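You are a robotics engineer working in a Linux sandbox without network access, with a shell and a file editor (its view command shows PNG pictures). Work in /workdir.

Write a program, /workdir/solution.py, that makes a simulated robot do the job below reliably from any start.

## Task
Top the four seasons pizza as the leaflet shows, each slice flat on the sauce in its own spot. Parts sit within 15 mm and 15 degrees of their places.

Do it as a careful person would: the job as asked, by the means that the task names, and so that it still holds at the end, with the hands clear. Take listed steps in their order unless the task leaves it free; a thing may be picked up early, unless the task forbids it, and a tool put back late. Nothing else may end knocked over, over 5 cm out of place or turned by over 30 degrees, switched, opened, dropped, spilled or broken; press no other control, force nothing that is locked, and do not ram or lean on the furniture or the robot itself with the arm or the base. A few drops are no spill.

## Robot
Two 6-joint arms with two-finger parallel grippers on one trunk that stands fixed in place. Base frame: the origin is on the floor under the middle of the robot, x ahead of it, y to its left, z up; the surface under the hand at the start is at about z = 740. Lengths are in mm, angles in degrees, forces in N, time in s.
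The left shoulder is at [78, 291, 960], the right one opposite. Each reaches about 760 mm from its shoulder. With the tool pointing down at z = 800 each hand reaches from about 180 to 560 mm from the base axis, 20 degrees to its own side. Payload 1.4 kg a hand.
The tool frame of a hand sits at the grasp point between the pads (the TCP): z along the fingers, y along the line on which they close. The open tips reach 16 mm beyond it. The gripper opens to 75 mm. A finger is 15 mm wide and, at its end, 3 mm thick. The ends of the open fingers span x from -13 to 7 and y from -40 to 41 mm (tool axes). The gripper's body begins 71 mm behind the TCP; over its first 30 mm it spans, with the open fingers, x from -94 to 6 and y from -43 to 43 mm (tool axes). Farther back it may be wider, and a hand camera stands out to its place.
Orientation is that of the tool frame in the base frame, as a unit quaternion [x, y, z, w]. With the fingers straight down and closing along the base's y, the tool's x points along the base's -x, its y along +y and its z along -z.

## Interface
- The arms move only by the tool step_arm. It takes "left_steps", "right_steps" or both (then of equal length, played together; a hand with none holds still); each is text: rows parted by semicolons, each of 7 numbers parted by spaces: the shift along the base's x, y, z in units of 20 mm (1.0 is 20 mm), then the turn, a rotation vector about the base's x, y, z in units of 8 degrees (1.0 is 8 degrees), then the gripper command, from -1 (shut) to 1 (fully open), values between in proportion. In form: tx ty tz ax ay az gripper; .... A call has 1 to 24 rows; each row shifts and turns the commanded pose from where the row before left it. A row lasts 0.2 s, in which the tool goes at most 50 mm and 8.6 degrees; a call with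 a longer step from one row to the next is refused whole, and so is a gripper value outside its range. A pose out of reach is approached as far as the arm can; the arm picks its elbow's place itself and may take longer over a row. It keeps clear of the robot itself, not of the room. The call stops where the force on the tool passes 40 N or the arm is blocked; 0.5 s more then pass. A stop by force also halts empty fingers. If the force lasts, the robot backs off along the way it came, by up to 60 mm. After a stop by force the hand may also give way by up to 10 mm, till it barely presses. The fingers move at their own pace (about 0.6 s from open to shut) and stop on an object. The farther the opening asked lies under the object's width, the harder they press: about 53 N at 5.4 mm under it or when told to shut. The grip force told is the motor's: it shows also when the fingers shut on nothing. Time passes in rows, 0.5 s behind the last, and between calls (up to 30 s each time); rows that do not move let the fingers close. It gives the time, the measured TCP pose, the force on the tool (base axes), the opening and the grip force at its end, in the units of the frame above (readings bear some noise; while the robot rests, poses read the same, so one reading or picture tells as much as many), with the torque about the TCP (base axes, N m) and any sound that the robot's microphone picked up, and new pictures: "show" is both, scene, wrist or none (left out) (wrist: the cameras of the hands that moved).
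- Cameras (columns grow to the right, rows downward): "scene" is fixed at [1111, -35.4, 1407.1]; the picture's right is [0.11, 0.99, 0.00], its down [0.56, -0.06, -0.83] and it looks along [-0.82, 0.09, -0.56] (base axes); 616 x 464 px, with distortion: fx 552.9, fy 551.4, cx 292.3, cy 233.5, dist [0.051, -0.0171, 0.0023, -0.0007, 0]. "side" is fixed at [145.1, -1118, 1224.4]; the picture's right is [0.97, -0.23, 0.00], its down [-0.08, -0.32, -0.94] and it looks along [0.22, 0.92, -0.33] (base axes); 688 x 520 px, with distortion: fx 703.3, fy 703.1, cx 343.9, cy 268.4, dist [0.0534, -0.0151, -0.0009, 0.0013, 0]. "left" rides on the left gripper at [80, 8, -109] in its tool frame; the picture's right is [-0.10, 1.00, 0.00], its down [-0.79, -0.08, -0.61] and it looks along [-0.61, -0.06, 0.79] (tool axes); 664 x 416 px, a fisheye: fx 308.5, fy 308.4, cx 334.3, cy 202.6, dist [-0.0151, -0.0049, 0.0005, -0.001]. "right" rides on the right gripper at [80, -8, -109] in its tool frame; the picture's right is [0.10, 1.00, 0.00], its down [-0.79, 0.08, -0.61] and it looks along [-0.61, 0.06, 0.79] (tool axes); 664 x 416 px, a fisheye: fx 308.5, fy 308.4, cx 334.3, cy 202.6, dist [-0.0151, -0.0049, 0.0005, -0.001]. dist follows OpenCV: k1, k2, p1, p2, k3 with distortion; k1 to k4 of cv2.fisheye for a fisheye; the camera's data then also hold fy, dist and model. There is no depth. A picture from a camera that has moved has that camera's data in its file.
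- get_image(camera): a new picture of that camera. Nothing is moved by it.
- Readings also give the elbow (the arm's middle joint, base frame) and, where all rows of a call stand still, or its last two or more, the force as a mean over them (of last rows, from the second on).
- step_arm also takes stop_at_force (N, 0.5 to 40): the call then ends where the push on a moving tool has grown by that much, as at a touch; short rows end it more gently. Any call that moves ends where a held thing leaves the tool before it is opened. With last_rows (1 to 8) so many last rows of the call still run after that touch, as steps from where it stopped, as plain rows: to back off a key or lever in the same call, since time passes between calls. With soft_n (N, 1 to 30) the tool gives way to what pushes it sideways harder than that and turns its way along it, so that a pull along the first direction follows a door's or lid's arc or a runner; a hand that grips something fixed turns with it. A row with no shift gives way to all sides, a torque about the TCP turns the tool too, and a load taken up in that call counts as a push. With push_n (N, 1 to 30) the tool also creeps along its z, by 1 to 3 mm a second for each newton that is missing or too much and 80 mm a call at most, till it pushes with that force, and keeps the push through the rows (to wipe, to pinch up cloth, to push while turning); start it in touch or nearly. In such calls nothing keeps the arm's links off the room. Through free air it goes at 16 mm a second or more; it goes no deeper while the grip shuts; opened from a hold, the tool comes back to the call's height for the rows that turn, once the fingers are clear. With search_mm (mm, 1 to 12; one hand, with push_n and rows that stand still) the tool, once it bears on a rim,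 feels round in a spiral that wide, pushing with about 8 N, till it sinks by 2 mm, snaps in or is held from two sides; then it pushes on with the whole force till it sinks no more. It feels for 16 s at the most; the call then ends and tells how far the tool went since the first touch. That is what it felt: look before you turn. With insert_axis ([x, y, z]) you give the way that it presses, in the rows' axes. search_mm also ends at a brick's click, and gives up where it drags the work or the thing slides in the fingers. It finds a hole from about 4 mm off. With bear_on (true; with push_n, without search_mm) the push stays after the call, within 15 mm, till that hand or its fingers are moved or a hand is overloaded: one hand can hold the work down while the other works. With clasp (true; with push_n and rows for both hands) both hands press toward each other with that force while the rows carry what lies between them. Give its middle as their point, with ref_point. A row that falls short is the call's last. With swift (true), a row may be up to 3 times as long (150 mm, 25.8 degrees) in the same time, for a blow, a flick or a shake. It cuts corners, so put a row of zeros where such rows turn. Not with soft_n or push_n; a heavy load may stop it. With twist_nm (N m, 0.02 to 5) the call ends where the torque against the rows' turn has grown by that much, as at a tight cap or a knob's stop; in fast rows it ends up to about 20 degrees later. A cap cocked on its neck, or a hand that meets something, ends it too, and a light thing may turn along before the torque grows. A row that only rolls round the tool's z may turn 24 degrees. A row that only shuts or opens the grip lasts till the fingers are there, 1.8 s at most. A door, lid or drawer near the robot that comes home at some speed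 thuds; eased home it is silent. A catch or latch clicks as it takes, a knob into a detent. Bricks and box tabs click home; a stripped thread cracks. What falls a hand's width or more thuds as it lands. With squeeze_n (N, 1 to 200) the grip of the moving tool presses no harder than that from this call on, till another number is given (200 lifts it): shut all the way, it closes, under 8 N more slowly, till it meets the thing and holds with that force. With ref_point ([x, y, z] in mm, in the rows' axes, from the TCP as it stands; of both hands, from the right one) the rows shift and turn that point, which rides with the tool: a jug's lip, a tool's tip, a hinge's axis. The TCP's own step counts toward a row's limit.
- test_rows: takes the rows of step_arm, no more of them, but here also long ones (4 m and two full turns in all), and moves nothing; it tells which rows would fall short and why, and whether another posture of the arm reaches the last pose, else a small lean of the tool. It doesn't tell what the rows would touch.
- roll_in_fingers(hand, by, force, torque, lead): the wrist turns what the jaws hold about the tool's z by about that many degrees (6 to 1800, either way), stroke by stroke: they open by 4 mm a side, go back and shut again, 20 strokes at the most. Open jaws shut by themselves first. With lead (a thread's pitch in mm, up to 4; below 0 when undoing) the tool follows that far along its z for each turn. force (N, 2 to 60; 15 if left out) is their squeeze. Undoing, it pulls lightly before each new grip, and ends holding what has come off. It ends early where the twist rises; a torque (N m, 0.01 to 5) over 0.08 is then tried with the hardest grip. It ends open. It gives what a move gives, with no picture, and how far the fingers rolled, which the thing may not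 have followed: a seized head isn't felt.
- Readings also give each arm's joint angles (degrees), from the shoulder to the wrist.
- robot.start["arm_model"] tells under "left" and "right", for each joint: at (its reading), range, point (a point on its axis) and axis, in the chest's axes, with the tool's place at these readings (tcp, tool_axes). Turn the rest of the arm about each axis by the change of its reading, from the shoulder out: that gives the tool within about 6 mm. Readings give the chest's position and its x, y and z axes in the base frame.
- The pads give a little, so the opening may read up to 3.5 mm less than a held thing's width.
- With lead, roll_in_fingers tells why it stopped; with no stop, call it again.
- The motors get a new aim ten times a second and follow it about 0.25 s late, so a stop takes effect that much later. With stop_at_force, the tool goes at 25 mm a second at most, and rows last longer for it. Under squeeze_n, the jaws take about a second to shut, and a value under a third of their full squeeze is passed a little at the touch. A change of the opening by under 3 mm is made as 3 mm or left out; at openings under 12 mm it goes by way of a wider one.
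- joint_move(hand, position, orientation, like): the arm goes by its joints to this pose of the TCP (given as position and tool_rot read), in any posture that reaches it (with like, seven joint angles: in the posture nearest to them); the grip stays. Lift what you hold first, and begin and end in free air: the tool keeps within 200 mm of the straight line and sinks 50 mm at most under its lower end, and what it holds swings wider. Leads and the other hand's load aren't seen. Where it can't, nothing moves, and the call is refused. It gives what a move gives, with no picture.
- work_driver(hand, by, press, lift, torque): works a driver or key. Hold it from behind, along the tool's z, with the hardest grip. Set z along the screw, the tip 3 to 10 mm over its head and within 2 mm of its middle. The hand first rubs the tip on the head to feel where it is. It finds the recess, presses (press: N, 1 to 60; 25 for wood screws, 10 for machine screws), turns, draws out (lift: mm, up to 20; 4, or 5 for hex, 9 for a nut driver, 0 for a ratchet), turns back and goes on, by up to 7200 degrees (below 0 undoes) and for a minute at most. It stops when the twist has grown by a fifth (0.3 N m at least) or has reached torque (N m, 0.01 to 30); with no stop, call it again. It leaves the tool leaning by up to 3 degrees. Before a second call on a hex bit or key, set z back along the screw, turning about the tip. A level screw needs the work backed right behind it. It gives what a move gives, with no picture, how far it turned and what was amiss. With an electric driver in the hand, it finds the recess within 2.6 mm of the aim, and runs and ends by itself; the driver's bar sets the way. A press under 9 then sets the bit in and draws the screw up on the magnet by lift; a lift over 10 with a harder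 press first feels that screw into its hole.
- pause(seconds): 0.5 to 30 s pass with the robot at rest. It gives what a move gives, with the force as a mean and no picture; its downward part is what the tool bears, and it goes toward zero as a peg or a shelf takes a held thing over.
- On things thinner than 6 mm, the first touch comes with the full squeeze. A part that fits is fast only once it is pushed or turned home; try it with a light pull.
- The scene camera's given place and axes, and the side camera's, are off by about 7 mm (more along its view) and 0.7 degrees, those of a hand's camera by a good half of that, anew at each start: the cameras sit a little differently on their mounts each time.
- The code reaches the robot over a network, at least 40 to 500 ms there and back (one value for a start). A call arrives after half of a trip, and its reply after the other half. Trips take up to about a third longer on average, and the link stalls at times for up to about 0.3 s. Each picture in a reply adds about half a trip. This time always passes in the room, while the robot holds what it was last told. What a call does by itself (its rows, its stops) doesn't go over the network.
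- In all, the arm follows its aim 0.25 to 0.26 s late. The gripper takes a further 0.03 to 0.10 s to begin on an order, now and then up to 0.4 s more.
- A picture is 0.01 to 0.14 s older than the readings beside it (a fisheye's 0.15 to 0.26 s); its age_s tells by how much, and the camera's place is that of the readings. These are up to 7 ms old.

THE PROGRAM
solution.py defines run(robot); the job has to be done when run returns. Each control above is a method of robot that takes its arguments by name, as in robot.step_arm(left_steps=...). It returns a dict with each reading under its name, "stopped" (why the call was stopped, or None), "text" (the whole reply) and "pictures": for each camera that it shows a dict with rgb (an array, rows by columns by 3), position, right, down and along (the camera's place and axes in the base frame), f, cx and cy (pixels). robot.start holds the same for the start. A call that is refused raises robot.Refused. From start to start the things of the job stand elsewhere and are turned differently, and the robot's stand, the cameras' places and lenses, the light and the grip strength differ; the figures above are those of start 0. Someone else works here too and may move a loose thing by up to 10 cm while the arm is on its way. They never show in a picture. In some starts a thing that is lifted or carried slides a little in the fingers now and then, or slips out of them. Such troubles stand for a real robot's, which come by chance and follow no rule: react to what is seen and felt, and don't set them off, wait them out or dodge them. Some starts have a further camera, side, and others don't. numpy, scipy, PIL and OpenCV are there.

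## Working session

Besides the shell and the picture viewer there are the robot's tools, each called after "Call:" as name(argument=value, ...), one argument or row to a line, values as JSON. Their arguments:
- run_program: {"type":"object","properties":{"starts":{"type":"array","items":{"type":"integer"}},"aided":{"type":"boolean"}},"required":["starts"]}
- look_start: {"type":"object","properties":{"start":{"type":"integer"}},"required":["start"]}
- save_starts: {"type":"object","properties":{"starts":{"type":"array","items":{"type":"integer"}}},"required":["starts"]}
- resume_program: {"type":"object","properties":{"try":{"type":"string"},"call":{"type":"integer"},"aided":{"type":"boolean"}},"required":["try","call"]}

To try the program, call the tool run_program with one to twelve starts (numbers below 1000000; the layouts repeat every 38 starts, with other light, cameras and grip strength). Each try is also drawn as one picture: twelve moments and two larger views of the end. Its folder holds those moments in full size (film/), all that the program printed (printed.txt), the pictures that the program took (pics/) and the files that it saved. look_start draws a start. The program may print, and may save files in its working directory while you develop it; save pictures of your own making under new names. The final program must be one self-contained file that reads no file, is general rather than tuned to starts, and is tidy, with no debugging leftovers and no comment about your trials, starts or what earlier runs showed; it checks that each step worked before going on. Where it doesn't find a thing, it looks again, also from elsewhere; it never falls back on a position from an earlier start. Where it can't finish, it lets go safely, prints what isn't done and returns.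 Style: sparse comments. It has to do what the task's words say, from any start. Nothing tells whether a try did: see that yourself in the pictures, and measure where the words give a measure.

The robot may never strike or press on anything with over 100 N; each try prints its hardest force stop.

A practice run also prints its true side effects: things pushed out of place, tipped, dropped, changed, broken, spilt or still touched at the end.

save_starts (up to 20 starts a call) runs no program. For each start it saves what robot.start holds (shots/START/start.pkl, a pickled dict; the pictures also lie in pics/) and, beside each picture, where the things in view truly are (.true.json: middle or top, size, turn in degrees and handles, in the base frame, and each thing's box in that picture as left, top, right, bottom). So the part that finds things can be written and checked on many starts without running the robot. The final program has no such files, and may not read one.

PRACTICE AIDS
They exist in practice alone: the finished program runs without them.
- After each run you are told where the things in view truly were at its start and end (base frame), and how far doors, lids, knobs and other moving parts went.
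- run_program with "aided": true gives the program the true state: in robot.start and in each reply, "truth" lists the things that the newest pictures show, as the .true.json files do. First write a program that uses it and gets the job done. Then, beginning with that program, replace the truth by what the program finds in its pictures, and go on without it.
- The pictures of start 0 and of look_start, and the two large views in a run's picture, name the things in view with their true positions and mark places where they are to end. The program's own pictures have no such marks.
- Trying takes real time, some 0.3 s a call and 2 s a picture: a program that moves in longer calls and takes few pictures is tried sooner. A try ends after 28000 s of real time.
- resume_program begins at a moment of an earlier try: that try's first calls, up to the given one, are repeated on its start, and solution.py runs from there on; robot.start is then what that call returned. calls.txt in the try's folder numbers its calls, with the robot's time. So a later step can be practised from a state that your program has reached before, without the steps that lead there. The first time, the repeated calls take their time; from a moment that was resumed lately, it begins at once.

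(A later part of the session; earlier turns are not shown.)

```bash
cd /workdir && cat src/c_view.py src/d_shapes.py
```

```text
# A finger's corners in tool axes, y counted outward from its pad.
NEAR_TIP, FAR_TIP = np.array([7.4, 2.05, 13.35]), np.array([-5.3, 0.0, 16.6])
KNEE, SHOULDER = np.array([8.5, 6.2, -14.7]), np.array([8.7, 20.7, -50.0])
FAR_EDGE = np.array([-48.2, 0.0, -45.0])
PAD, CAMERA_MIDDLE = np.array([1.0, 0.0, 10.0]), np.array([87.0, 0.0, -119.0])


def eye_of(view, pose):
    return placed(inverted(pose), view.pose[0])


def tints(rgb):
    """Log colour: red over green, blue over green, and brightness."""
    log = np.log(rgb + 6)
    return log[..., 0] - log[..., 1], log[..., 2] - log[..., 1], log.mean(-1)


class View:
    """A picture of a hand's fisheye camera, which stands at `pose`."""

    def __init__(self, picture, pose, gains=1.0):
        self.pose = pose
        self.focal = np.array([picture["f"], picture["fy"]])
        self.middle = np.array([picture["cx"], picture["cy"]])
        self.lens = np.r_[np.array(picture["dist"], float)[::-1], 1.0]
        self.rgb = (picture["rgb"] * gains).astype(np.float32)
        rows, columns = np.indices(self.rgb.shape[:2])
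        inside = np.hypot(columns - self.middle[0], rows - self.middle[1]) < 1.02 * self.focal[0]
        self.free = np.pad(inside[3:-3, 3:-3], 3).astype(np.uint8)

    def project(self, points):
        c = (points - self.pose[0]) @ self.pose[1]
        across = np.maximum(norm(c[..., :2]), 1e-9)
        angle = np.minimum(np.arctan2(across, c[..., 2]), 1.5)
        radius = angle * np.polyval(self.lens, angle ** 2)
        return c[..., :2] * (radius / across)[..., None] * self.focal + self.middle

    def sample(self, pixels, image=None):
        image = self.rgb if image is None else image
        grid = np.asarray(pixels, np.float32)
        shape = grid.shape[:-1]
        values = cv2.remap(image, grid.reshape(-1, shape[-1], 2), None, cv2.INTER_LINEAR)
        return values.reshape(shape + image.shape[2:])

    def shows(self, pixels):
        return self.sample(pixels, self.free) > 0

    def cover(self, points, border=2):
        hull = cv2.convexHull(self.project(points).round().astype(np.int32))
        cv2.fillConvexPoly(self.free, hull, 0)
        cv2.polylines(self.free, [hull], True, 0, 2 * border)

    @contextlib.contextmanager
    def without(self, hulls):
        free = self.free.copy()
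        for hull in hulls:
            self.cover(hull)
        yield
        self.free = free

    def cover_gripper(self, tool, opening):
        tip = [NEAR_TIP, NEAR_TIP * [1, 0, 1], FAR_TIP, KNEE, FAR_EDGE]
        root = [KNEE, SHOULDER, [9, 28, -62], [9, 28, -75], [-66, 0, -70], FAR_EDGE]
        for part in (tip, root):
            for side in (1, -1):
                self.cover(placed(tool, (np.array(part) + [0, opening / 2, 0]) * [1, side, 1]))
        self.free[int(self.project(placed(tool, [9, 0, -56]))[1]):] = 0

    def from_above(self, middle, z, half, step=1.0):
        """The level plane z round `middle`: its points, their colours, and which are in sight."""
        points = middle + square(half, step)
        pixels = self.project(lifted(points, z))
        return points, self.sample(pixels), self.shows(pixels)

    def white_balance(self, middle, z):
        """Gains that make the commonest grey of a level plane neutral."""
        _, colours, seen = self.from_above(middle, z, 300, 6)
        tint, grey = np.stack(tints(colours[seen])[:2], axis=-1), np.zeros(2)
        for radius in (0.3, 0.2, 0.1, 0.06, 0.04):
            alike = tint[norm(tint - grey) < radius]
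            grey = np.median(alike, axis=0) if len(alike) else grey
        return np.exp([-grey[0], 0, -grey[1]])

    def edges(self, points, tangents, falling, reach):
        """Where `falling` of the colours drops most steeply across an outline.

        Gives the pixels, the outward normals there, and how far each can be trusted (0 to 1).
        """
        pixels = self.project(points)
        along = unit(self.project(points + 0.1 * tangents) - pixels)
        normals = np.c_[-along[:, 1], along[:, 0]]
        offsets = np.arange(-reach - 2, reach + 2.1, 0.5)
        lines = pixels[:, None] + offsets[:, None] * normals[:, None]
        colours = (self.sample(lines + 0.7 * along[:, None]) + self.sample(lines - 0.7 * along[:, None])) / 2
        level = falling(colours)
        drop = level[:, :-4] - level[:, 4:]
        before = level[:, :5].max(1, keepdims=True) - np.c_[level[:, :1], level[:, :-5]]
        k = (drop / (1 + np.maximum(before / 25, 0) ** 2)).argmax(1)
        i, last = np.arange(len(k)), drop.shape[1] - 2
        for _ in range(4):
            k = np.clip(k, 1, last)
            k += np.stack([drop[i, k - 1], drop[i, k], drop[i, k + 1]]).argmax(0) - 1
        peaked = (k >= 1) & (k <= last)
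        k = np.clip(k, 1, last)
        a, b, c = drop[i, k - 1], drop[i, k], drop[i, k + 1]
        offset = offsets[k + 2] + 0.25 * np.clip((a - c) / np.minimum(a - 2 * b + c, -1e-6), -2, 2)
        found = pixels + offset[:, None] * normals
        return found, normals, np.clip(b / 10 - 0.3, 0, 1) * peaked * self.shows(found)


class Fit:
    """The pose at which a shape's outline best matches a picture, searched from a guess."""

    def __init__(self, view, shape, guess, spread, reaches=(7, 4, 3, 2)):
        self.pose = guess
        prior = np.diag(1 / np.square(spread))
        for reach in reaches:
            local, found, normals, trust = shape.match(view, self.pose, reach)

            def misses(pose):
                return ((view.project(placed(pose, local)) - found) * normals).sum(1)

            miss = misses(self.pose)
            J = np.array([misses(moved(self.pose, d)) - miss for d in 0.01 * np.eye(6)]).T * 100
            step, away = np.zeros(6), step_between(guess, self.pose)
            for scale in np.geomspace(reach, reach / 4, 5):
                weight = trust / (1 + ((miss + J @ step) / scale) ** 2) / shape.blur ** 2
                self.information = J.T * weight @ J
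                step = -np.linalg.solve(self.information + prior, J.T @ (weight * miss) + prior @ away)
            self.pose = moved(self.pose, step)
        miss = miss + J @ step
        self.pull = J.T @ (weight * miss)
        in_sight = view.shows(view.project(placed(self.pose, local)))
        self.sight = in_sight.mean()
        self.support = ((abs(miss) < 1) * np.minimum(2 * trust, 1)).sum() / max(in_sight.sum(), 1)


class Outlined:
    """A shape known by `points` on its outline, their `tangents`, and what is `falling` across it."""

    blur = 0.5

    def outline(self, eye):
        return self.points, self.tangents

    def match(self, view, pose, reach):
        points, tangents = self.outline(eye_of(view, pose))
        return points, *view.edges(placed(pose, points), tangents @ pose[1].T, self.falling(view, pose), reach)


class Fingers(Outlined):
    def __init__(self, opening):
        pad_tip = NEAR_TIP * [1, 0, 1]
        runs = [(pad_tip, NEAR_TIP, .4, .6, 3), (NEAR_TIP, KNEE, .08, .92, 12),
                (KNEE, SHOULDER, .08, .85, 10), (FAR_TIP, pad_tip, .3, .7, 3),
                (FAR_EDGE, FAR_TIP, .3, .95, 12)]
        points = np.vstack([a + np.linspace(low, high, n)[:, None] * (b - a) for a, b, low, high, n in runs])
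        tangents = np.vstack([[unit(a - b)] * n for a, b, _, _, n in runs])
        points[:, 1] += opening / 2
        self.points = np.vstack([points, points * [1, -1, 1]])
        self.tangents = np.vstack([tangents, tangents * [-1, 1, -1]])

    def falling(self, view, pose):
        return lambda colours: -colours.mean(-1)

    def locate(self, view):
        """Their pose in a view whose camera stands at its nominal place in tool axes."""
        pixels = view.project(self.points)
        along = unit(view.project(self.points + 0.1 * self.tangents) - pixels)
        out = 4 * np.c_[-along[:, 1], along[:, 0]]
        shifts = np.mgrid[-16:17:1.5, -16:17:1.5, -8:9:8].reshape(3, -1).T @ view.pose[1].T
        pixels = view.project(self.points + shifts[:, None])
        contrast = tints(view.sample(pixels + out))[2] - tints(view.sample(pixels - out))[2]
        shift = shifts[np.clip(contrast, -0.3, 0.4).sum(1).argmax()]
        return Fit(view, self, (shift, np.eye(3)), [6, 6, 6, .3, .3, .3], (8, 5, 3, 2, 2))


TABLE, TRAY, BOARD_TOP, SAUCE = 740.0, 744.0, 753.0, 761.0
SINK = 1.0  # of a slice into the sauce
CLEAR = 792.0  # fingertips at this height carry a slice over the crust and the toppings
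LOOSE = (8, 8, 8, 5, 5, 15)  # how far a fit may stray from its guess: shift and turn
WORK_AREA = np.array([[165, -520], [780, 640]])
TRUNK_EDGE = np.array([150.0, 840.0])  # x and z


def ring_kernel(inner, outer, step):
    radii = norm(square(outer, step))
    kernel = ((radii >= inner) & (radii <= outer)).astype(np.float32)
    return kernel / kernel.sum()


def filtered(image, kernel):
    return cv2.filter2D(image.astype(np.float32), -1, kernel, borderType=cv2.BORDER_CONSTANT)


def peaks(score, least):
    """Rows and columns of the local maxima, the highest first."""
    score = score.astype(np.float32)
    rows, columns = np.nonzero((score > least) & (score == cv2.dilate(score, np.ones((13, 13)))))
    order = np.argsort(-score[rows, columns])
    return rows[order], columns[order]


def mean_over(image, seen, kernel):
    """The kernel's mean of the pixels in sight, and their share."""
    share = filtered(seen, kernel)
    return filtered(image * seen[..., None], kernel) / np.maximum(share, 1e-3)[..., None], share


class Disc(Outlined):
    """A round thing known by its size and tint. Its frame sits in the middle of its face."""

    turns = (0,)
    within, beyond = 0.85, 1.5
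    least_sight, least_support = 0.5, 0.65
    turn_doubt, sight_range, rise = (2.0, 2.0, 100.0), 450, 0
    channels = np.eye(3, dtype=np.float32)

    def __init__(self, name, radius, face, height, red, blue):
        self.name, self.radius, self.face, self.height = name, radius, face, height
        self.red, self.blue = red, blue
        self.core, self.halo = face - 2, radius + 4
        angles = np.arange(0, 360, 7.5)
        self.footprint = polar(radius, np.arange(0, 360, 5))
        self.points, self.tangents = lifted(polar(face, angles), 0), lifted(polar(1, angles + 90), 0)

    def distance(self, xy):
        return norm(xy) - self.radius

    def colour(self, view, pose, scale):
        """The usual colour along the outline, drawn at this scale."""
        pixels = view.project(placed(pose, self.outline(eye_of(view, pose))[0] * [scale, scale, 1]))
        colours = view.sample(pixels)[view.shows(pixels)]
        return np.median(colours, axis=0) if len(colours) else np.zeros(3)

    def falling(self, view, pose):
        face = self.colour(view, pose, self.within)
        return lambda colours: -norm(colours - face)

    def tinted(self, face):
        red, blue, _ = tints(face)
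        return (red > self.red[0]) & (red < self.red[1]) & (blue > self.blue[0]) & (blue < self.blue[1])

    def contrast(self, log_face, log_ground):
        return norm((log_face - log_ground) @ self.channels)

    def stands_out(self, view, pose):
        face, ground = (self.colour(view, pose, scale) for scale in (self.within, self.beyond))
        return self.tinted(face) * self.contrast(np.log(face + 6), np.log(ground + 6))

    def looks_right(self, view, pose):
        return self.stands_out(view, pose) > 0.1

    def patches(self, view, middle, z, span):
        """Places near `middle` with an even patch of this size and tint, the clearest first."""
        step = max(1.5, self.face / 25)
        points, colours, seen = view.from_above(middle, z, span + self.halo, step)
        log = np.log(colours + 6)
        squares = norm(log @ self.channels) ** 2
        means, share = mean_over(np.dstack([log, squares]), seen, ring_kernel(0, self.core, step))
        face = means[..., :3]
        mottle = np.sqrt(abs(means[..., 3] - norm(face @ self.channels) ** 2))
        smooth, known = mean_over(log, seen, ring_kernel(0, 1.5 * step, step))
        near = (norm(points - middle) < span) & (norm(points - view.pose[0][:2]) < 1.6 * (view.pose[0][2] - z))
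        i, j = np.nonzero(self.tinted(np.exp(face) - 6) & (share > 0.5) & near)
        di, dj = polar(self.halo / step, np.arange(0, 360, 30)[:, None]).round().astype(int).transpose(2, 0, 1)
        around = np.clip(i + di, 0, len(log) - 1), np.clip(j + dj, 0, len(log) - 1)
        known = known[around] > 0.9
        contrast = np.sort(np.where(known, self.contrast(face[i, j], smooth[around]), 0.25), axis=0)
        score = np.zeros(seen.shape, np.float32)
        score[i, j] = (contrast[1:6].mean(0) - 0.5 * mottle[i, j]) * (known.sum(0) > 5)
        return points[peaks(score, 0.04)]

    def align(self, view, pose, span=10):
        """The shift and turn of a rough pose that give the most contrast along the outline."""
        falling = self.falling(view, pose)
        shifts = lifted(square(span, 2).reshape(-1, 2), 0)
        choices = []
        for turn in self.turns:
            trial = moved(pose, np.r_[0, 0, 0, turn * UP])
            points, tangents = self.outline(eye_of(view, trial))
            inner, outer = (view.project(placed(trial, points + side * np.cross(tangents, UP)) + shifts[:, None])
                            for side in (-2, 2))
            drop = np.clip(falling(view.sample(inner)) - falling(view.sample(outer)), -40, 40)
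            score = (drop * view.shows(inner) * view.shows(outer)).sum(1)
            choices.append((score.max(), (trial[0] + shifts[score.argmax()], trial[1])))
        return max(choices, key=lambda choice: choice[0])[1]

    def measure(self, view, guess, spread=LOOSE, reaches=(7, 4, 3, 2)):
        """The fit from a close guess, or None if the picture doesn't bear it out."""
        fit = Fit(view, self, guess, spread, reaches)
        good = fit.sight > self.least_sight and fit.support > self.least_support
        return fit if good and self.looks_right(view, fit.pose) else None

    def bias(self, view, pose):
        """Covariance of the errors that all points of an outline share."""
        ray = pose[0] - view.pose[0]
        pixel = self.blur * norm(ray) / view.focal[0]
        shift = (0.6 * pixel) ** 2 * (np.eye(3) + np.outer(ray, ray) / self.face ** 2)
        return block_diag(shift, np.diag(np.square(self.turn_doubt)))

    def search(self, view, middle, z, span, tries=4):
        for place in self.patches(view, middle, z, span)[:tries]:
            fit = self.measure(view, self.align(view, (lifted(place, z), np.eye(3))))
            if fit:
                yield fit


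class Pale(Disc):
    def contrast(self, log_face, log_ground):
        return (log_face - log_ground)[..., :2].mean(-1)


class Seeds:
    """The five seed chambers in a tomato's face."""

    blur = 0.4
    YELLOW = np.array([-0.2, 1.0, -0.8], np.float32)
    CHAMBER, TURNS = np.array([10.15, 0]), np.arange(0, 360, 72)

    def __init__(self):
        seeds = [-0.5, 2.4], [-0.5, -2.4], [1.8, 0]
        self.template = np.float32(sum(np.exp(-norm(square(5.5, 0.25) - seed) ** 2 / 2.5) for seed in seeds))
        self.grids = lifted([turned(self.CHAMBER + square(9, 0.25), turn) for turn in self.TURNS], 0)
        self.points = lifted(polar(self.CHAMBER[0], np.repeat(self.TURNS, 2)), 0)

    def match(self, view, pose, reach):
        found, scores = [], []
        for pixels in view.project(placed(pose, self.grids)):
            score = cv2.matchTemplate(view.sample(pixels) @ self.YELLOW, self.template, cv2.TM_CCOEFF_NORMED)
            row, column = np.add(np.unravel_index(score.argmax(), score.shape), len(self.template) // 2)
            found += [pixels[row, column]] * 2
            scores += [score.max()] * 2
        trust = np.clip((np.array(scores) - 0.4) / 0.3, 0, 1) * view.shows(found)
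        return self.points, np.array(found), np.tile(np.eye(2), (5, 1)), trust

    def rosettes(self, view, middle, z, span):
        """Places and turns at which a ring shows five even beats of yellow."""
        points, colours, seen = view.from_above(middle, z, span + 25)
        fine, coarse = (mean_over(colours, seen, ring_kernel(0, radius, 1))[0] for radius in (3, 7))
        beats, ring = (fine - coarse) @ self.YELLOW * seen, ring_kernel(8, 13, 1)
        phases = polar(1, 5 * bearing(square(13, 1)))
        wave = np.dstack([filtered(beats, ring * phases[..., k]) for k in (0, 1)])
        score = norm(wave) * np.sqrt(2 / (filtered(beats ** 2, ring) + 1))
        best = peaks(score * (norm(points - middle) < span), 0.5)
        return zip(points[best], bearing(wave[best]) / 5)


class Tomato(Disc):
    """Its outline is lost against the sauce, where only its seeds tell."""

    SEEDS = Seeds()

    def looks_right(self, view, pose):
        face, ground = (tints(self.colour(view, pose, scale))[0] for scale in (self.within, self.beyond))
        return super().looks_right(view, pose) and ground < min(0.35, face - 0.15)

    def by_seeds(self, view, pose, span, spread, tries):
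        for place, turn in list(self.SEEDS.rosettes(view, pose[0][:2], pose[0][2], span))[:tries]:
            turn = wrap(5 * (turn - bearing(pose[1][:, 0]))) / 5
            guess = lifted(place, pose[0][2]), pose[1] @ spin(UP * np.radians(turn))
            fit = Fit(view, self.SEEDS, guess, spread, (4, 3, 3))
            if fit.sight > self.least_sight and fit.support > 0.75 and self.tinted(self.colour(view, fit.pose, 0.85)):
                yield fit

    def measure(self, view, guess, spread=LOOSE):
        return next(self.by_seeds(view, guess, 8, spread, 1), None) or super().measure(view, guess, spread)

    def search(self, view, middle, z, span, tries=4):
        yield from self.by_seeds(view, (lifted(middle, z), np.eye(3)), min(span, 250), LOOSE, tries)
        yield from super().search(view, middle, z, span, tries)


class Olive(Disc):
    """Dark all over, so its outline takes in the near side down to the foot."""

    blur = 0.9
    beyond, least_support = 1.7, 0.55

    def outline(self, eye):
        facing = np.cross(self.tangents, UP) @ eye > 0
        return self.points - np.where(facing, self.height - 2, 1.5)[:, None] * UP, self.tangents

    def falling(self, view, pose):
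        ground = self.colour(view, pose, self.beyond)
        return lambda colours: np.maximum(ground - colours, 0).max(-1)

    def contrast(self, log_face, log_ground):
        return (log_ground - log_face).max(-1) - 0.2

    def looks_right(self, view, pose):
        rings = polar(np.array([[1.2], [2.4], [6.0]]), np.arange(0, 360, 30))
        light = tints(view.sample(view.project(placed(pose, lifted(rings, 0)))))[2]
        return super().looks_right(view, pose) and light[:2].min() < np.percentile(light[2], 25) - 0.12


class Mushroom(Disc):
    """A half round cap toward its x, on a square stem."""

    turns = range(0, 360, 15)
    within, least_support, turn_doubt = 0.3, 0.75, (2.0, 2.0, 2.0)
    channels = np.array([[1.5], [0], [-1.5]], np.float32)
    EDGE, STEM = -3.5, 13.0

    def __init__(self, *sizes):
        super().__init__(*sizes)
        self.core, self.halo = 8, 26
        stem, angles = self.STEM, np.linspace(-80, 80, 24)
        runs = [([0, 17], [0, 9]), ([-3, stem / 2], [-11, stem / 2]), ([-stem, 4.5], [-stem, -4.5]),
                ([-11, -stem / 2], [-3, -stem / 2]), ([0, -9], [0, -17])]
        points = np.vstack([polar(self.face, angles)] + [np.linspace(a, b, 5) for a, b in runs])
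        tangents = np.vstack([polar(1, angles + 90)] + [[unit(np.subtract(b, a))] * 5 for a, b in runs])
        self.points, self.tangents = lifted(points + [self.EDGE, 0], 0), lifted(tangents, 0)
        corners = [[-stem, stem / 2], [-stem, -stem / 2]]
        self.footprint = np.vstack([polar(self.radius, np.arange(-90, 91, 5)), corners]) + [self.EDGE, 0]

    def distance(self, xy):
        xy = xy - [self.EDGE, 0]
        cap = np.maximum(norm(xy) - self.radius, -xy[..., 0])
        return np.minimum(cap, abs(xy + [self.STEM / 2, 0]).max(-1) - self.STEM / 2)


class Wide(Disc):
    """A disc that others hide in part, found by the tint of a band inside its outline."""

    def patches(self, view, middle, z, span):
        points, colours, seen = view.from_above(middle, z, span + self.face + 15, 3.0)
        own = np.where(self.tinted(colours), 1.0, -self.against) * seen
        inner = filtered(own, ring_kernel(self.face - self.band, self.face, 3.0))
        outer = filtered(own, ring_kernel(self.face + 1, self.face + 15, 3.0))
        score = (inner - np.maximum(outer, -inner)) * (norm(points - middle) < span) * (inner > 0)
        return points[peaks(score, 0.02)][:2]


class Base(Wide):
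    """The pizza base, seen by the foot of its crust, whose waves tell how it is turned."""

    least_sight, least_support = 0.25, 0.5
    within, beyond, band, against = 0.97, 1.1, 30, 0.5
    turn_doubt, sight_range, rise = (0.3, 0.3, 0.3), 480, 9

    def __init__(self, *sizes):
        super().__init__(*sizes)
        angles = np.arange(0, 360, 3.0)
        self.points = lifted(polar(self.face + self.waves(angles), angles), 0)
        self.tangents = unit(np.roll(self.points, -1, 0) - np.roll(self.points, 1, 0))

    @staticmethod
    def waves(degrees):
        a = np.radians(degrees)
        return 0.65 * np.cos(5 * a) - 0.25 * np.cos(11 * a) + 0.42 * np.sin(11 * a)

    def distance(self, xy):
        return abs(norm(xy) - 116) - 9.5

    def outline(self, eye):
        bare = np.cross(self.tangents, UP) @ eye - self.face < 0.35 * eye[2]
        bare[::20] |= ~bare.any()
        return self.points[bare], self.tangents[bare]

    def falling(self, view, pose):
        return lambda colours: colours @ np.array([0.7, -1.5, 0.5])

    def align(self, view, pose, span=10):
        pose = Fit(view, self, super().align(view, pose, span), [15, 15, 20, 5, 5, 0.1], (14, 9, 6, 4)).pose
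        points, tangents = self.outline(eye_of(view, pose))
        angles = bearing(points)
        circle = [placed(pose, lifted(polar(self.face + more, angles), 0)) for more in (0, 1)]
        found, normals, trust = view.edges(circle[0], tangents @ pose[1].T, self.falling(view, pose), 4)
        pixels = view.project(circle[0])
        scale = ((view.project(circle[1]) - pixels) * normals).sum(1)
        turns = np.arange(0, 360, 2.0)
        misses = ((found - pixels) * normals).sum(1) - scale * self.waves(angles - turns[:, None])
        smooth = np.c_[scale, polar(scale, angles), polar(scale, 2 * angles)] * trust[:, None]
        misses = misses * trust - misses * trust @ np.linalg.pinv(smooth).T @ smooth.T
        cost = np.log1p((misses / 0.5) ** 2).sum(1)
        return moved(pose, np.r_[0, 0, 0, turns[cost.argmin()] * UP])


class Board(Wide):
    """Mostly hidden under the base, so that only an arc of it shows."""

    blur = 1.0
    least_sight, least_support = 0.2, 0.6
    within, beyond, band, against = 0.97, 1.05, 15, 1.0

    def falling(self, view, pose):
        return lambda colours: colours[..., 0] - colours[..., 2]

    def measure(self, view, guess):
        return super().measure(view, guess, (12, 12, 6, 1, 1, 1), (10, 6, 4, 3))


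BASE = Base("base", 125, 105.6, 8, (0.4, 1.6), (-0.45, 0.15))
BOARD = Board("board", 136, 136, 13, (0.15, 0.58), (-0.9, -0.2))
MOZZARELLA = Pale("mozzarella", 23, 22.4, 13, (-0.07, 0.15), (-0.18, 0.02))
TOMATO = Tomato("tomato", 20, 19.1, 11, (0.22, 1.4), (-0.55, 0.1))
MUSHROOM = Mushroom("mushroom", 20, 18.4, 11, (-0.02, 0.26), (-0.36, -0.04))
COURGETTE = Pale("courgette", 18, 15.5, 11, (-0.22, 0.09), (-0.7, -0.11))
OLIVE = Olive("olive", 9.3, 8.8, 11, (-0.2, 0.45), (-0.25, 0.28))

# The leaflet's steps in their order, with the places it shows: distance and bearing from the
# middle of the base, 0 degrees being up in the leaflet and straight ahead of the robot.
LEAFLET = [(MOZZARELLA, [(0, 0)]),
           (TOMATO, [(47.5, 45), (83.5, 64), (83.5, 26)]),
           (MUSHROOM, [(46.2, -46.6), (82.7, -65.1), (81.9, -26.6)]),
           (COURGETTE, [(47.5, -135), (83.5, -116), (83.5, -154)]),
           (OLIVE, [(49.5, 135), (84, 112), (84, 135), (84, 158)])]
LEAFLET_UP = 90.0  # in the frame of the base's waves
```

```bash
cd /workdir && cat src/e_world.py; cat tmp/exp_grip2.py
```

```text
class Thing:
    def __init__(self, shape, pose):
        self.shape, self.pose = shape, pose
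        self.sightings, self.misses, self.failed_yaws = [], 0, []

    def seen_in(self, view):
        return bool(self.sightings) and self.sightings[-1][0] is view

    @property
    def xy(self):
        return self.pose[0][:2]

    @property
    def yaw(self):
        return bearing(self.pose[1][:, 0])

    @property
    def floor(self):
        return self.pose[0][2] - self.shape.height

    def distance(self, xy):
        return self.shape.distance(turned(xy - self.xy, -self.yaw))

    def hull(self):
        rim = self.shape.footprint
        return placed(self.pose, np.vstack([lifted(rim, self.shape.rise), lifted(rim, -self.shape.height)]))

    def room_to_rims(self, xy, view, middle):
        """How far points are from straight edges near the thing, such as a tray's rim."""
        blind = view.free.copy()
        cv2.fillConvexPoly(blind, cv2.convexHull(view.project(self.hull() - self.pose[0] + middle)
                                                 .round().astype(np.int32)), 0)
        angles, offsets = np.arange(0, 360, 3), np.arange(self.shape.radius - 3, self.shape.radius + 25)
        grid = (polar(offsets, angles[:, None])[:, :, None]
                + polar(np.arange(-45, 46, 3), angles[:, None] + 90)[:, None])
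        ray = middle - view.pose[0]
        foot = middle - ray / ray[2] * (middle[2] - self.pose[0][2])
        pixels = view.project(lifted(foot[:2] + grid, self.floor + 5))
        light, seen = tints(view.sample(pixels))[2], view.sample(pixels, cv2.erode(blind, np.ones((7, 7)))) > 0
        seen = seen[:, 2:] & seen[:, :-2]
        steps = np.clip(light[:, 2:] - light[:, :-2], -0.2, 0.2) * seen
        rows, columns = np.nonzero(abs(steps.sum(-1)) > 0.075 * np.maximum(seen.sum(-1), 20))
        return np.min(offsets[columns + 1] - (xy - self.xy) @ polar(1, angles[rows]).T, axis=-1, initial=30)


class World:
    """One Kalman filter over both arms' errors and the poses of all things on the table."""

    def __init__(self):
        self.errors = np.tile(Arm.ERROR_MEAN, 2)
        self.doubt = np.diag(np.tile(Arm.ERROR_SPREAD, 2) ** 2)
        self.things, self.laid = [], []

    def all_of(self, shape):
        return [thing for thing in self.things if thing.shape is shape]

    @property
    def base(self):
        return next(iter(self.all_of(BASE)), None)

    def slices(self):
        return [thing for thing in self.things if not isinstance(thing.shape, Wide)]

    def toppings(self):
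        """The slices that lie on the base."""
        return [thing for thing in self.slices()
                if self.base and norm(thing.xy - self.base.xy) < BASE.radius and thing.floor > BOARD_TOP]

    def room(self, xy, z, without=None):
        """How far points at height z are from the things that reach above them."""
        tall = [thing for thing in self.things if thing is not without and thing.pose[0][2] + thing.shape.rise > z]
        return np.min([np.full(xy.shape[:-1], 30.0)] + [thing.distance(xy) for thing in tall], axis=0)

    def slots(self, thing):
        return len(self.errors) + 6 * self.things.index(thing) + np.arange(6)

    def add(self, thing, spread, carrier=None):
        grown = np.eye(len(self.doubt) + 6, len(self.doubt))
        if carrier:
            grown[-6:, self.slots(carrier)] = carry(thing.pose[0] - carrier.pose[0])
        self.doubt = grown @ self.doubt @ grown.T
        self.things.append(thing)
        self.loosen(thing, spread)

    def lay(self, shape, pose):
        self.add(Thing(shape, pose), [2.5, 2.5, 0.5, 0.7, 0.7, 4], self.base)

    def forget(self, thing):
        slots = self.slots(thing)
        self.doubt = np.delete(np.delete(self.doubt, slots, 0), slots, 1)
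        self.things.remove(thing)

    def forget_base(self):
        """Drops the base, keeping in mind how the toppings lie on it."""
        if self.base:
            self.laid = [(thing.shape, joined(inverted(self.base.pose), thing.pose)) for thing in self.toppings()]
            for thing in self.toppings() + [self.base]:
                self.forget(thing)

    def restore_toppings(self):
        if self.base:
            for thing in self.slices():
                if norm(thing.xy - self.base.xy) < BASE.radius + 10:
                    self.forget(thing)
            for shape, pose in self.laid:
                self.lay(shape, joined(self.base.pose, pose))

    def loosen(self, thing, spread):
        self.doubt[self.slots(thing), self.slots(thing)] += np.square(spread)

    def drift(self, hand, degrees):
        """What is left of an arm's error belongs to its posture, and fades as that changes."""
        kept, slots = 0.98 * np.exp(-degrees / 25), hand.slots[-6:]
        self.errors[slots] *= kept
        self.doubt[slots] *= kept
        self.doubt[:, slots] *= kept
        self.doubt[slots, slots] += (1 - kept ** 2) * Arm.ERROR_SPREAD[-6:] ** 2

    def sensitivity(self, hand, thing):
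        """How the thing's pose, as the camera sees it, changes with the filter's state."""
        H = np.zeros((6, len(self.doubt)))
        H[:, self.slots(thing)] = np.eye(6)
        H[:, hand.slots] = -carry(thing.pose[0] - hand.view.pose[0]) @ hand.camera_slopes
        return H

    def absorb(self, hand, thing, fit):
        """Takes in a sighting, unless it is too far from what was expected."""
        values, axes = np.linalg.eigh(fit.information)
        axes, values = axes.T[values > 2e-3], values[values > 2e-3]
        miss = axes @ step_between(thing.pose, fit.pose) - axes @ fit.pull / values
        noise = np.diag(1 / values) + axes @ thing.shape.bias(hand.view, fit.pose) @ axes.T
        H = axes @ self.sensitivity(hand, thing)
        S = H @ self.doubt @ H.T + noise
        if miss @ np.linalg.solve(S, miss) > 22:
            return False
        gain = np.linalg.solve(S, H @ self.doubt).T
        self.doubt -= gain @ S @ gain.T
        step = gain @ miss
        self.errors += step[:len(self.errors)]
        for other in self.things:
            other.pose = moved(other.pose, step[self.slots(other)])
        thing.sightings, thing.misses = thing.sightings[-2:] + [(hand.view, fit.pose)], 0
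        hand.view.pose = joined(hand.pose(), hand.mount)
        return True

    def levels(self, shape, xy):
        """The heights at which a face may lie there, the likeliest first, with their spread and tilt."""
        if shape is BASE:
            return [(SAUCE + 0.3, 0.8, 0.7), (SAUCE, 5, 4)]
        if shape is BOARD:
            return [(BOARD_TOP, 0.5, 0.2)]
        top, base = shape.height, self.base
        if base and norm(xy - base.xy) < BASE.face:
            return [(SAUCE - SINK + top, 0.6, 0.7), (SAUCE + top + 6, 4, 12)]
        flat = (TABLE + 2 + top, 2.5, 0.7) if shape is TOMATO else (TRAY + top, 1.0, 0.7)
        return [flat, (BOARD_TOP + top, 8, 12)]

    def admit(self, hand, thing, fit):
        ray = fit.pose[0] - hand.view.pose[0]
        near = norm(ray) < 260 or thing.shape is BASE
        for z, spread, tilt in self.levels(thing.shape, fit.pose[0][:2])[:1 + near]:
            thing.pose = (hand.view.pose[0] + ray * (z - hand.view.pose[0][2]) / ray[2],
                          spin(UP * np.radians(bearing(fit.pose[1][:, 0]))))
            self.add(thing, [30, 30, spread, tilt, tilt, 30])
            if self.absorb(hand, thing, fit) and thing.floor > TABLE - 4:
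                return True
            self.forget(thing)
        return False

    def doubt_about(self, hand, thing):
        H = self.sensitivity(hand, thing)[:3]
        return np.sqrt(np.trace(H @ self.doubt @ H.T))

    def sighting(self, hand, thing):
        """How much of a thing is in this picture, and its fit there if one is found."""
        view, shape = hand.view, thing.shape
        outline = placed(thing.pose, shape.outline(eye_of(view, thing.pose))[0])
        sight = view.shows(view.project(outline)).mean()
        if sight < shape.least_sight or norm(thing.pose[0] - view.pose[0]) > shape.sight_range:
            return 0, None
        doubt = self.doubt_about(hand, thing)
        fit = shape.measure(view, thing.pose) if doubt < 6 else None
        if not fit and (doubt < 10 or isinstance(shape, Wide)):  # else a slice may be mistaken for its neighbour
            span = 12 + 3 * doubt if isinstance(shape, Wide) else 24
            fit = next(shape.search(view, thing.xy, thing.pose[0][2], span, 2), None)
            fit = fit and (shape.measure(view, (fit.pose[0], thing.pose[1])) or fit)
        return sight, fit

    def track_base(self, hand):
        base = self.base
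        with hand.view.without(thing.hull() for thing in self.toppings()):
            sight, fit = self.sighting(hand, base)
            overhead = sight > 0.3 and norm(hand.view.pose[0][:2] - base.xy) < 190
            if fit and self.absorb(hand, base, fit) or not overhead:
                return
            if fit and norm(step_between(base.pose, fit.pose)) < 6:
                for thing in self.toppings() + [base]:
                    self.loosen(thing, [3, 3, 0.3, 0.3, 0.3, 2])
                if self.absorb(hand, base, fit):
                    return
            base.misses += 1
            if fit or base.misses > 1 or not BASE.looks_right(hand.view, base.pose):
                self.forget_base()

    def track(self, hand, thing):
        """Follows a slice. Only a clear, close look may tell that it has gone or lies otherwise."""
        sight, fit = self.sighting(hand, thing)
        distance = norm(thing.pose[0] - hand.view.pose[0])
        if fit and self.absorb(hand, thing, fit) or sight < 0.8 or distance > 320:
            return
        if not fit:
            thing.misses += distance < 230
            gone = self.doubt_about(hand, thing) < 5 and thing.shape.stands_out(hand.view, thing.pose) < 0.04
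            if gone or thing.misses > bool(thing.sightings):
                self.forget(thing)
        elif distance < 230:
            self.loosen(thing, [6, 6, 0, 0, 0, 10])
            if not self.absorb(hand, thing, fit):
                self.forget(thing)
                self.admit(hand, thing, fit)

    def discover(self, hand, shape, count):
        """Looks over the whole picture for things of a kind, till `count` of them are known."""
        view, base = hand.view, self.base
        ahead = view.pose[0][:2] + 160 * unit(view.pose[1][:2, 2])
        areas = [(ahead, TRAY + shape.height, 380)]
        if shape is BASE:
            areas = [(ahead, SAUCE, 300)]
        elif shape is BOARD:
            areas = [(base.xy, BOARD_TOP, 170)]
        elif base:
            areas.append((base.xy, SAUCE + shape.height, BASE.radius))
        for middle, z, span in areas:
            if len(self.all_of(shape)) >= count:
                return
            for fit in shape.search(view, middle, z, span, count + 6):
                place = fit.pose[0]
                taken = any(norm(np.cross(thing.pose[0] - view.pose[0], unit(place - view.pose[0])))
                            < 1.2 * shape.face + 2 * self.doubt_about(hand, thing) for thing in self.all_of(shape))
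                on_table = (WORK_AREA[0] < place[:2]).all() and (place[:2] < WORK_AREA[1]).all()
                plain = (fit.sight > shape.least_sight + 0.2 and fit.support > shape.least_support + 0.15
                         and norm(place - view.pose[0]) < shape.sight_range)
                if on_table and plain and not taken and len(self.all_of(shape)) < count:
                    self.admit(hand, Thing(shape, fit.pose), fit)

    def observe(self, hand):
        for thing in self.things:
            self.loosen(thing, [0.1, 0.1, 0.03, 0.02, 0.02, 0.05])
        view = hand.view
        if self.base:
            self.track_base(hand)
        if not self.base:
            self.discover(hand, BASE, 1)
            self.restore_toppings()
        for thing in sorted(self.slices(), key=lambda thing: norm(thing.pose[0] - view.pose[0])):
            self.track(hand, thing)
        if not self.base:
            return
        for shape, places in LEAFLET:
            self.discover(hand, shape, len(places) - (hand.held is not None and hand.held.shape is shape))
        with view.without([self.base.hull()]):
            for board in self.all_of(BOARD):
                fit = self.sighting(hand, board)[1]
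                if fit and not self.absorb(hand, board, fit) and fit.sight > board.shape.least_sight + 0.2:
                    self.forget(board)
            self.discover(hand, BOARD, 1)


def _both(robot, hands, rows, sq=200, dz=0):
    kw = {}
    for h, g in zip(hands, rows):
        kw[h.side + '_steps'] = ';'.join('0 0 %.3f 0 0 0 %.4f' % (dz / 20, o / 37.5 - 1) for o in g)
        h.opening = g[-1]
        h.command = moved(h.command, np.r_[0, 0, dz * len(g), 0, 0, 0])
    r = robot.step_arm(**kw, squeeze_n=sq)
    for h in hands:
        h.read(r)
        h.notes.append('%s%.1f>%.1f/%.1f%s' % ('^' if dz > 0 else 'v' if dz < 0 else '', h.opening - h.W if h.opening else -99, h.width - h.W, h.squeeze, '!' if r['stopped'] and h.side in r['stopped'] else ''))

def _slices(robot, job, mode):
    w = job.world
    L, R = job.hands
    job.look_at_base(R, w.base.xy)
    job.use = lambda hand: hand
    job.look_from(R, 400, -260, 860, 0, 8); job.look_from(L, 400, 320, 860, 0, 8); job.look_from(R, 480, -240, 850, 0, 14); job.look_from(L, 280, 360, 870, 0, 0)
    done = []
    pairs = [(TOMATO, MOZZARELLA), (TOMATO, COURGETTE), (MUSHROOM, OLIVE), (TOMATO, COURGETTE), (MUSHROOM, OLIVE), (MUSHROOM, COURGETTE)]
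    for a, b in pairs:
        hands = []
        for hand, shape in ((L, a), (R, b)):
            c = [t for t in w.all_of(shape) if all(norm(t.xy - d) > 20 for d in done)]
            if not c: continue
            thing = max(c, key=lambda t: t.xy[0]); done.append(thing.xy.copy())
            job.nearest_hands = lambda xy: [hand]
            plan = job.hover(thing, next(s for s in job.spots if s.shape is shape))
            if not plan: continue
            _, pitch, grip = plan
            st = grip.stance(thing.xy, thing.yaw, thing.floor + 2.5, pitch)
            hand.open(grip.width + 9); hand.shift(at_height(st, thing.pose[0][2] + 4), 2); hand.shift(st)
            hands.append(hand); hand.W = grip.width; hand.notes = [shape.name, 'W%.1f yaw%d' % (grip.width, st[3]), str(len(_log))]; hand.A = grip.width + 1.8 + (shape is OLIVE) * 1.2
        if not hands: continue
        G = lambda f, **k: _both(robot, hands, [f(h) for h in hands], **k)
        if mode == 'round':
            G(lambda h: [h.A])
            for n in range(14):
                G(lambda h: [h.width - 1.85])
                if n in (2, 8):
                    G(lambda h: [h.width + .3], dz=10); G(lambda h: [h.opening], dz=-10)
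                for h in hands: h.low = h.squeeze < 0.6; h.A -= h.low * 0.8
                if any(h.low for h in hands) and n < 10: G(lambda h: [h.A + 7])
                G(lambda h: [h.A])
                for h in hands: h.notes.append('\n    ' if n % 3 == 2 else '|')
        else:
            for n in range(8):
                G(lambda h: [0, 0], sq=1)
                if n % 2: G(lambda h: [h.width + .3], dz=10); G(lambda h: [h.opening], dz=-10)
                else: G(lambda h: [0], sq=1, dz=10); G(lambda h: [0], sq=1, dz=-10)
                G(lambda h: [h.W + 6])
                for h in hands: h.notes.append('\n    ' if n % 2 else '|')
        G(lambda h: [h.W + 8])
        for h in hands: _say('RES', ' '.join(h.notes)); h.rise(); h.look()

def _exp(robot):
    job = Job(robot)
    job.find_base()
    _slices(robot, job, 'round' if norm(job.world.base.xy - [372, 37]) < 25 else 'sq')
_run = _exp
```

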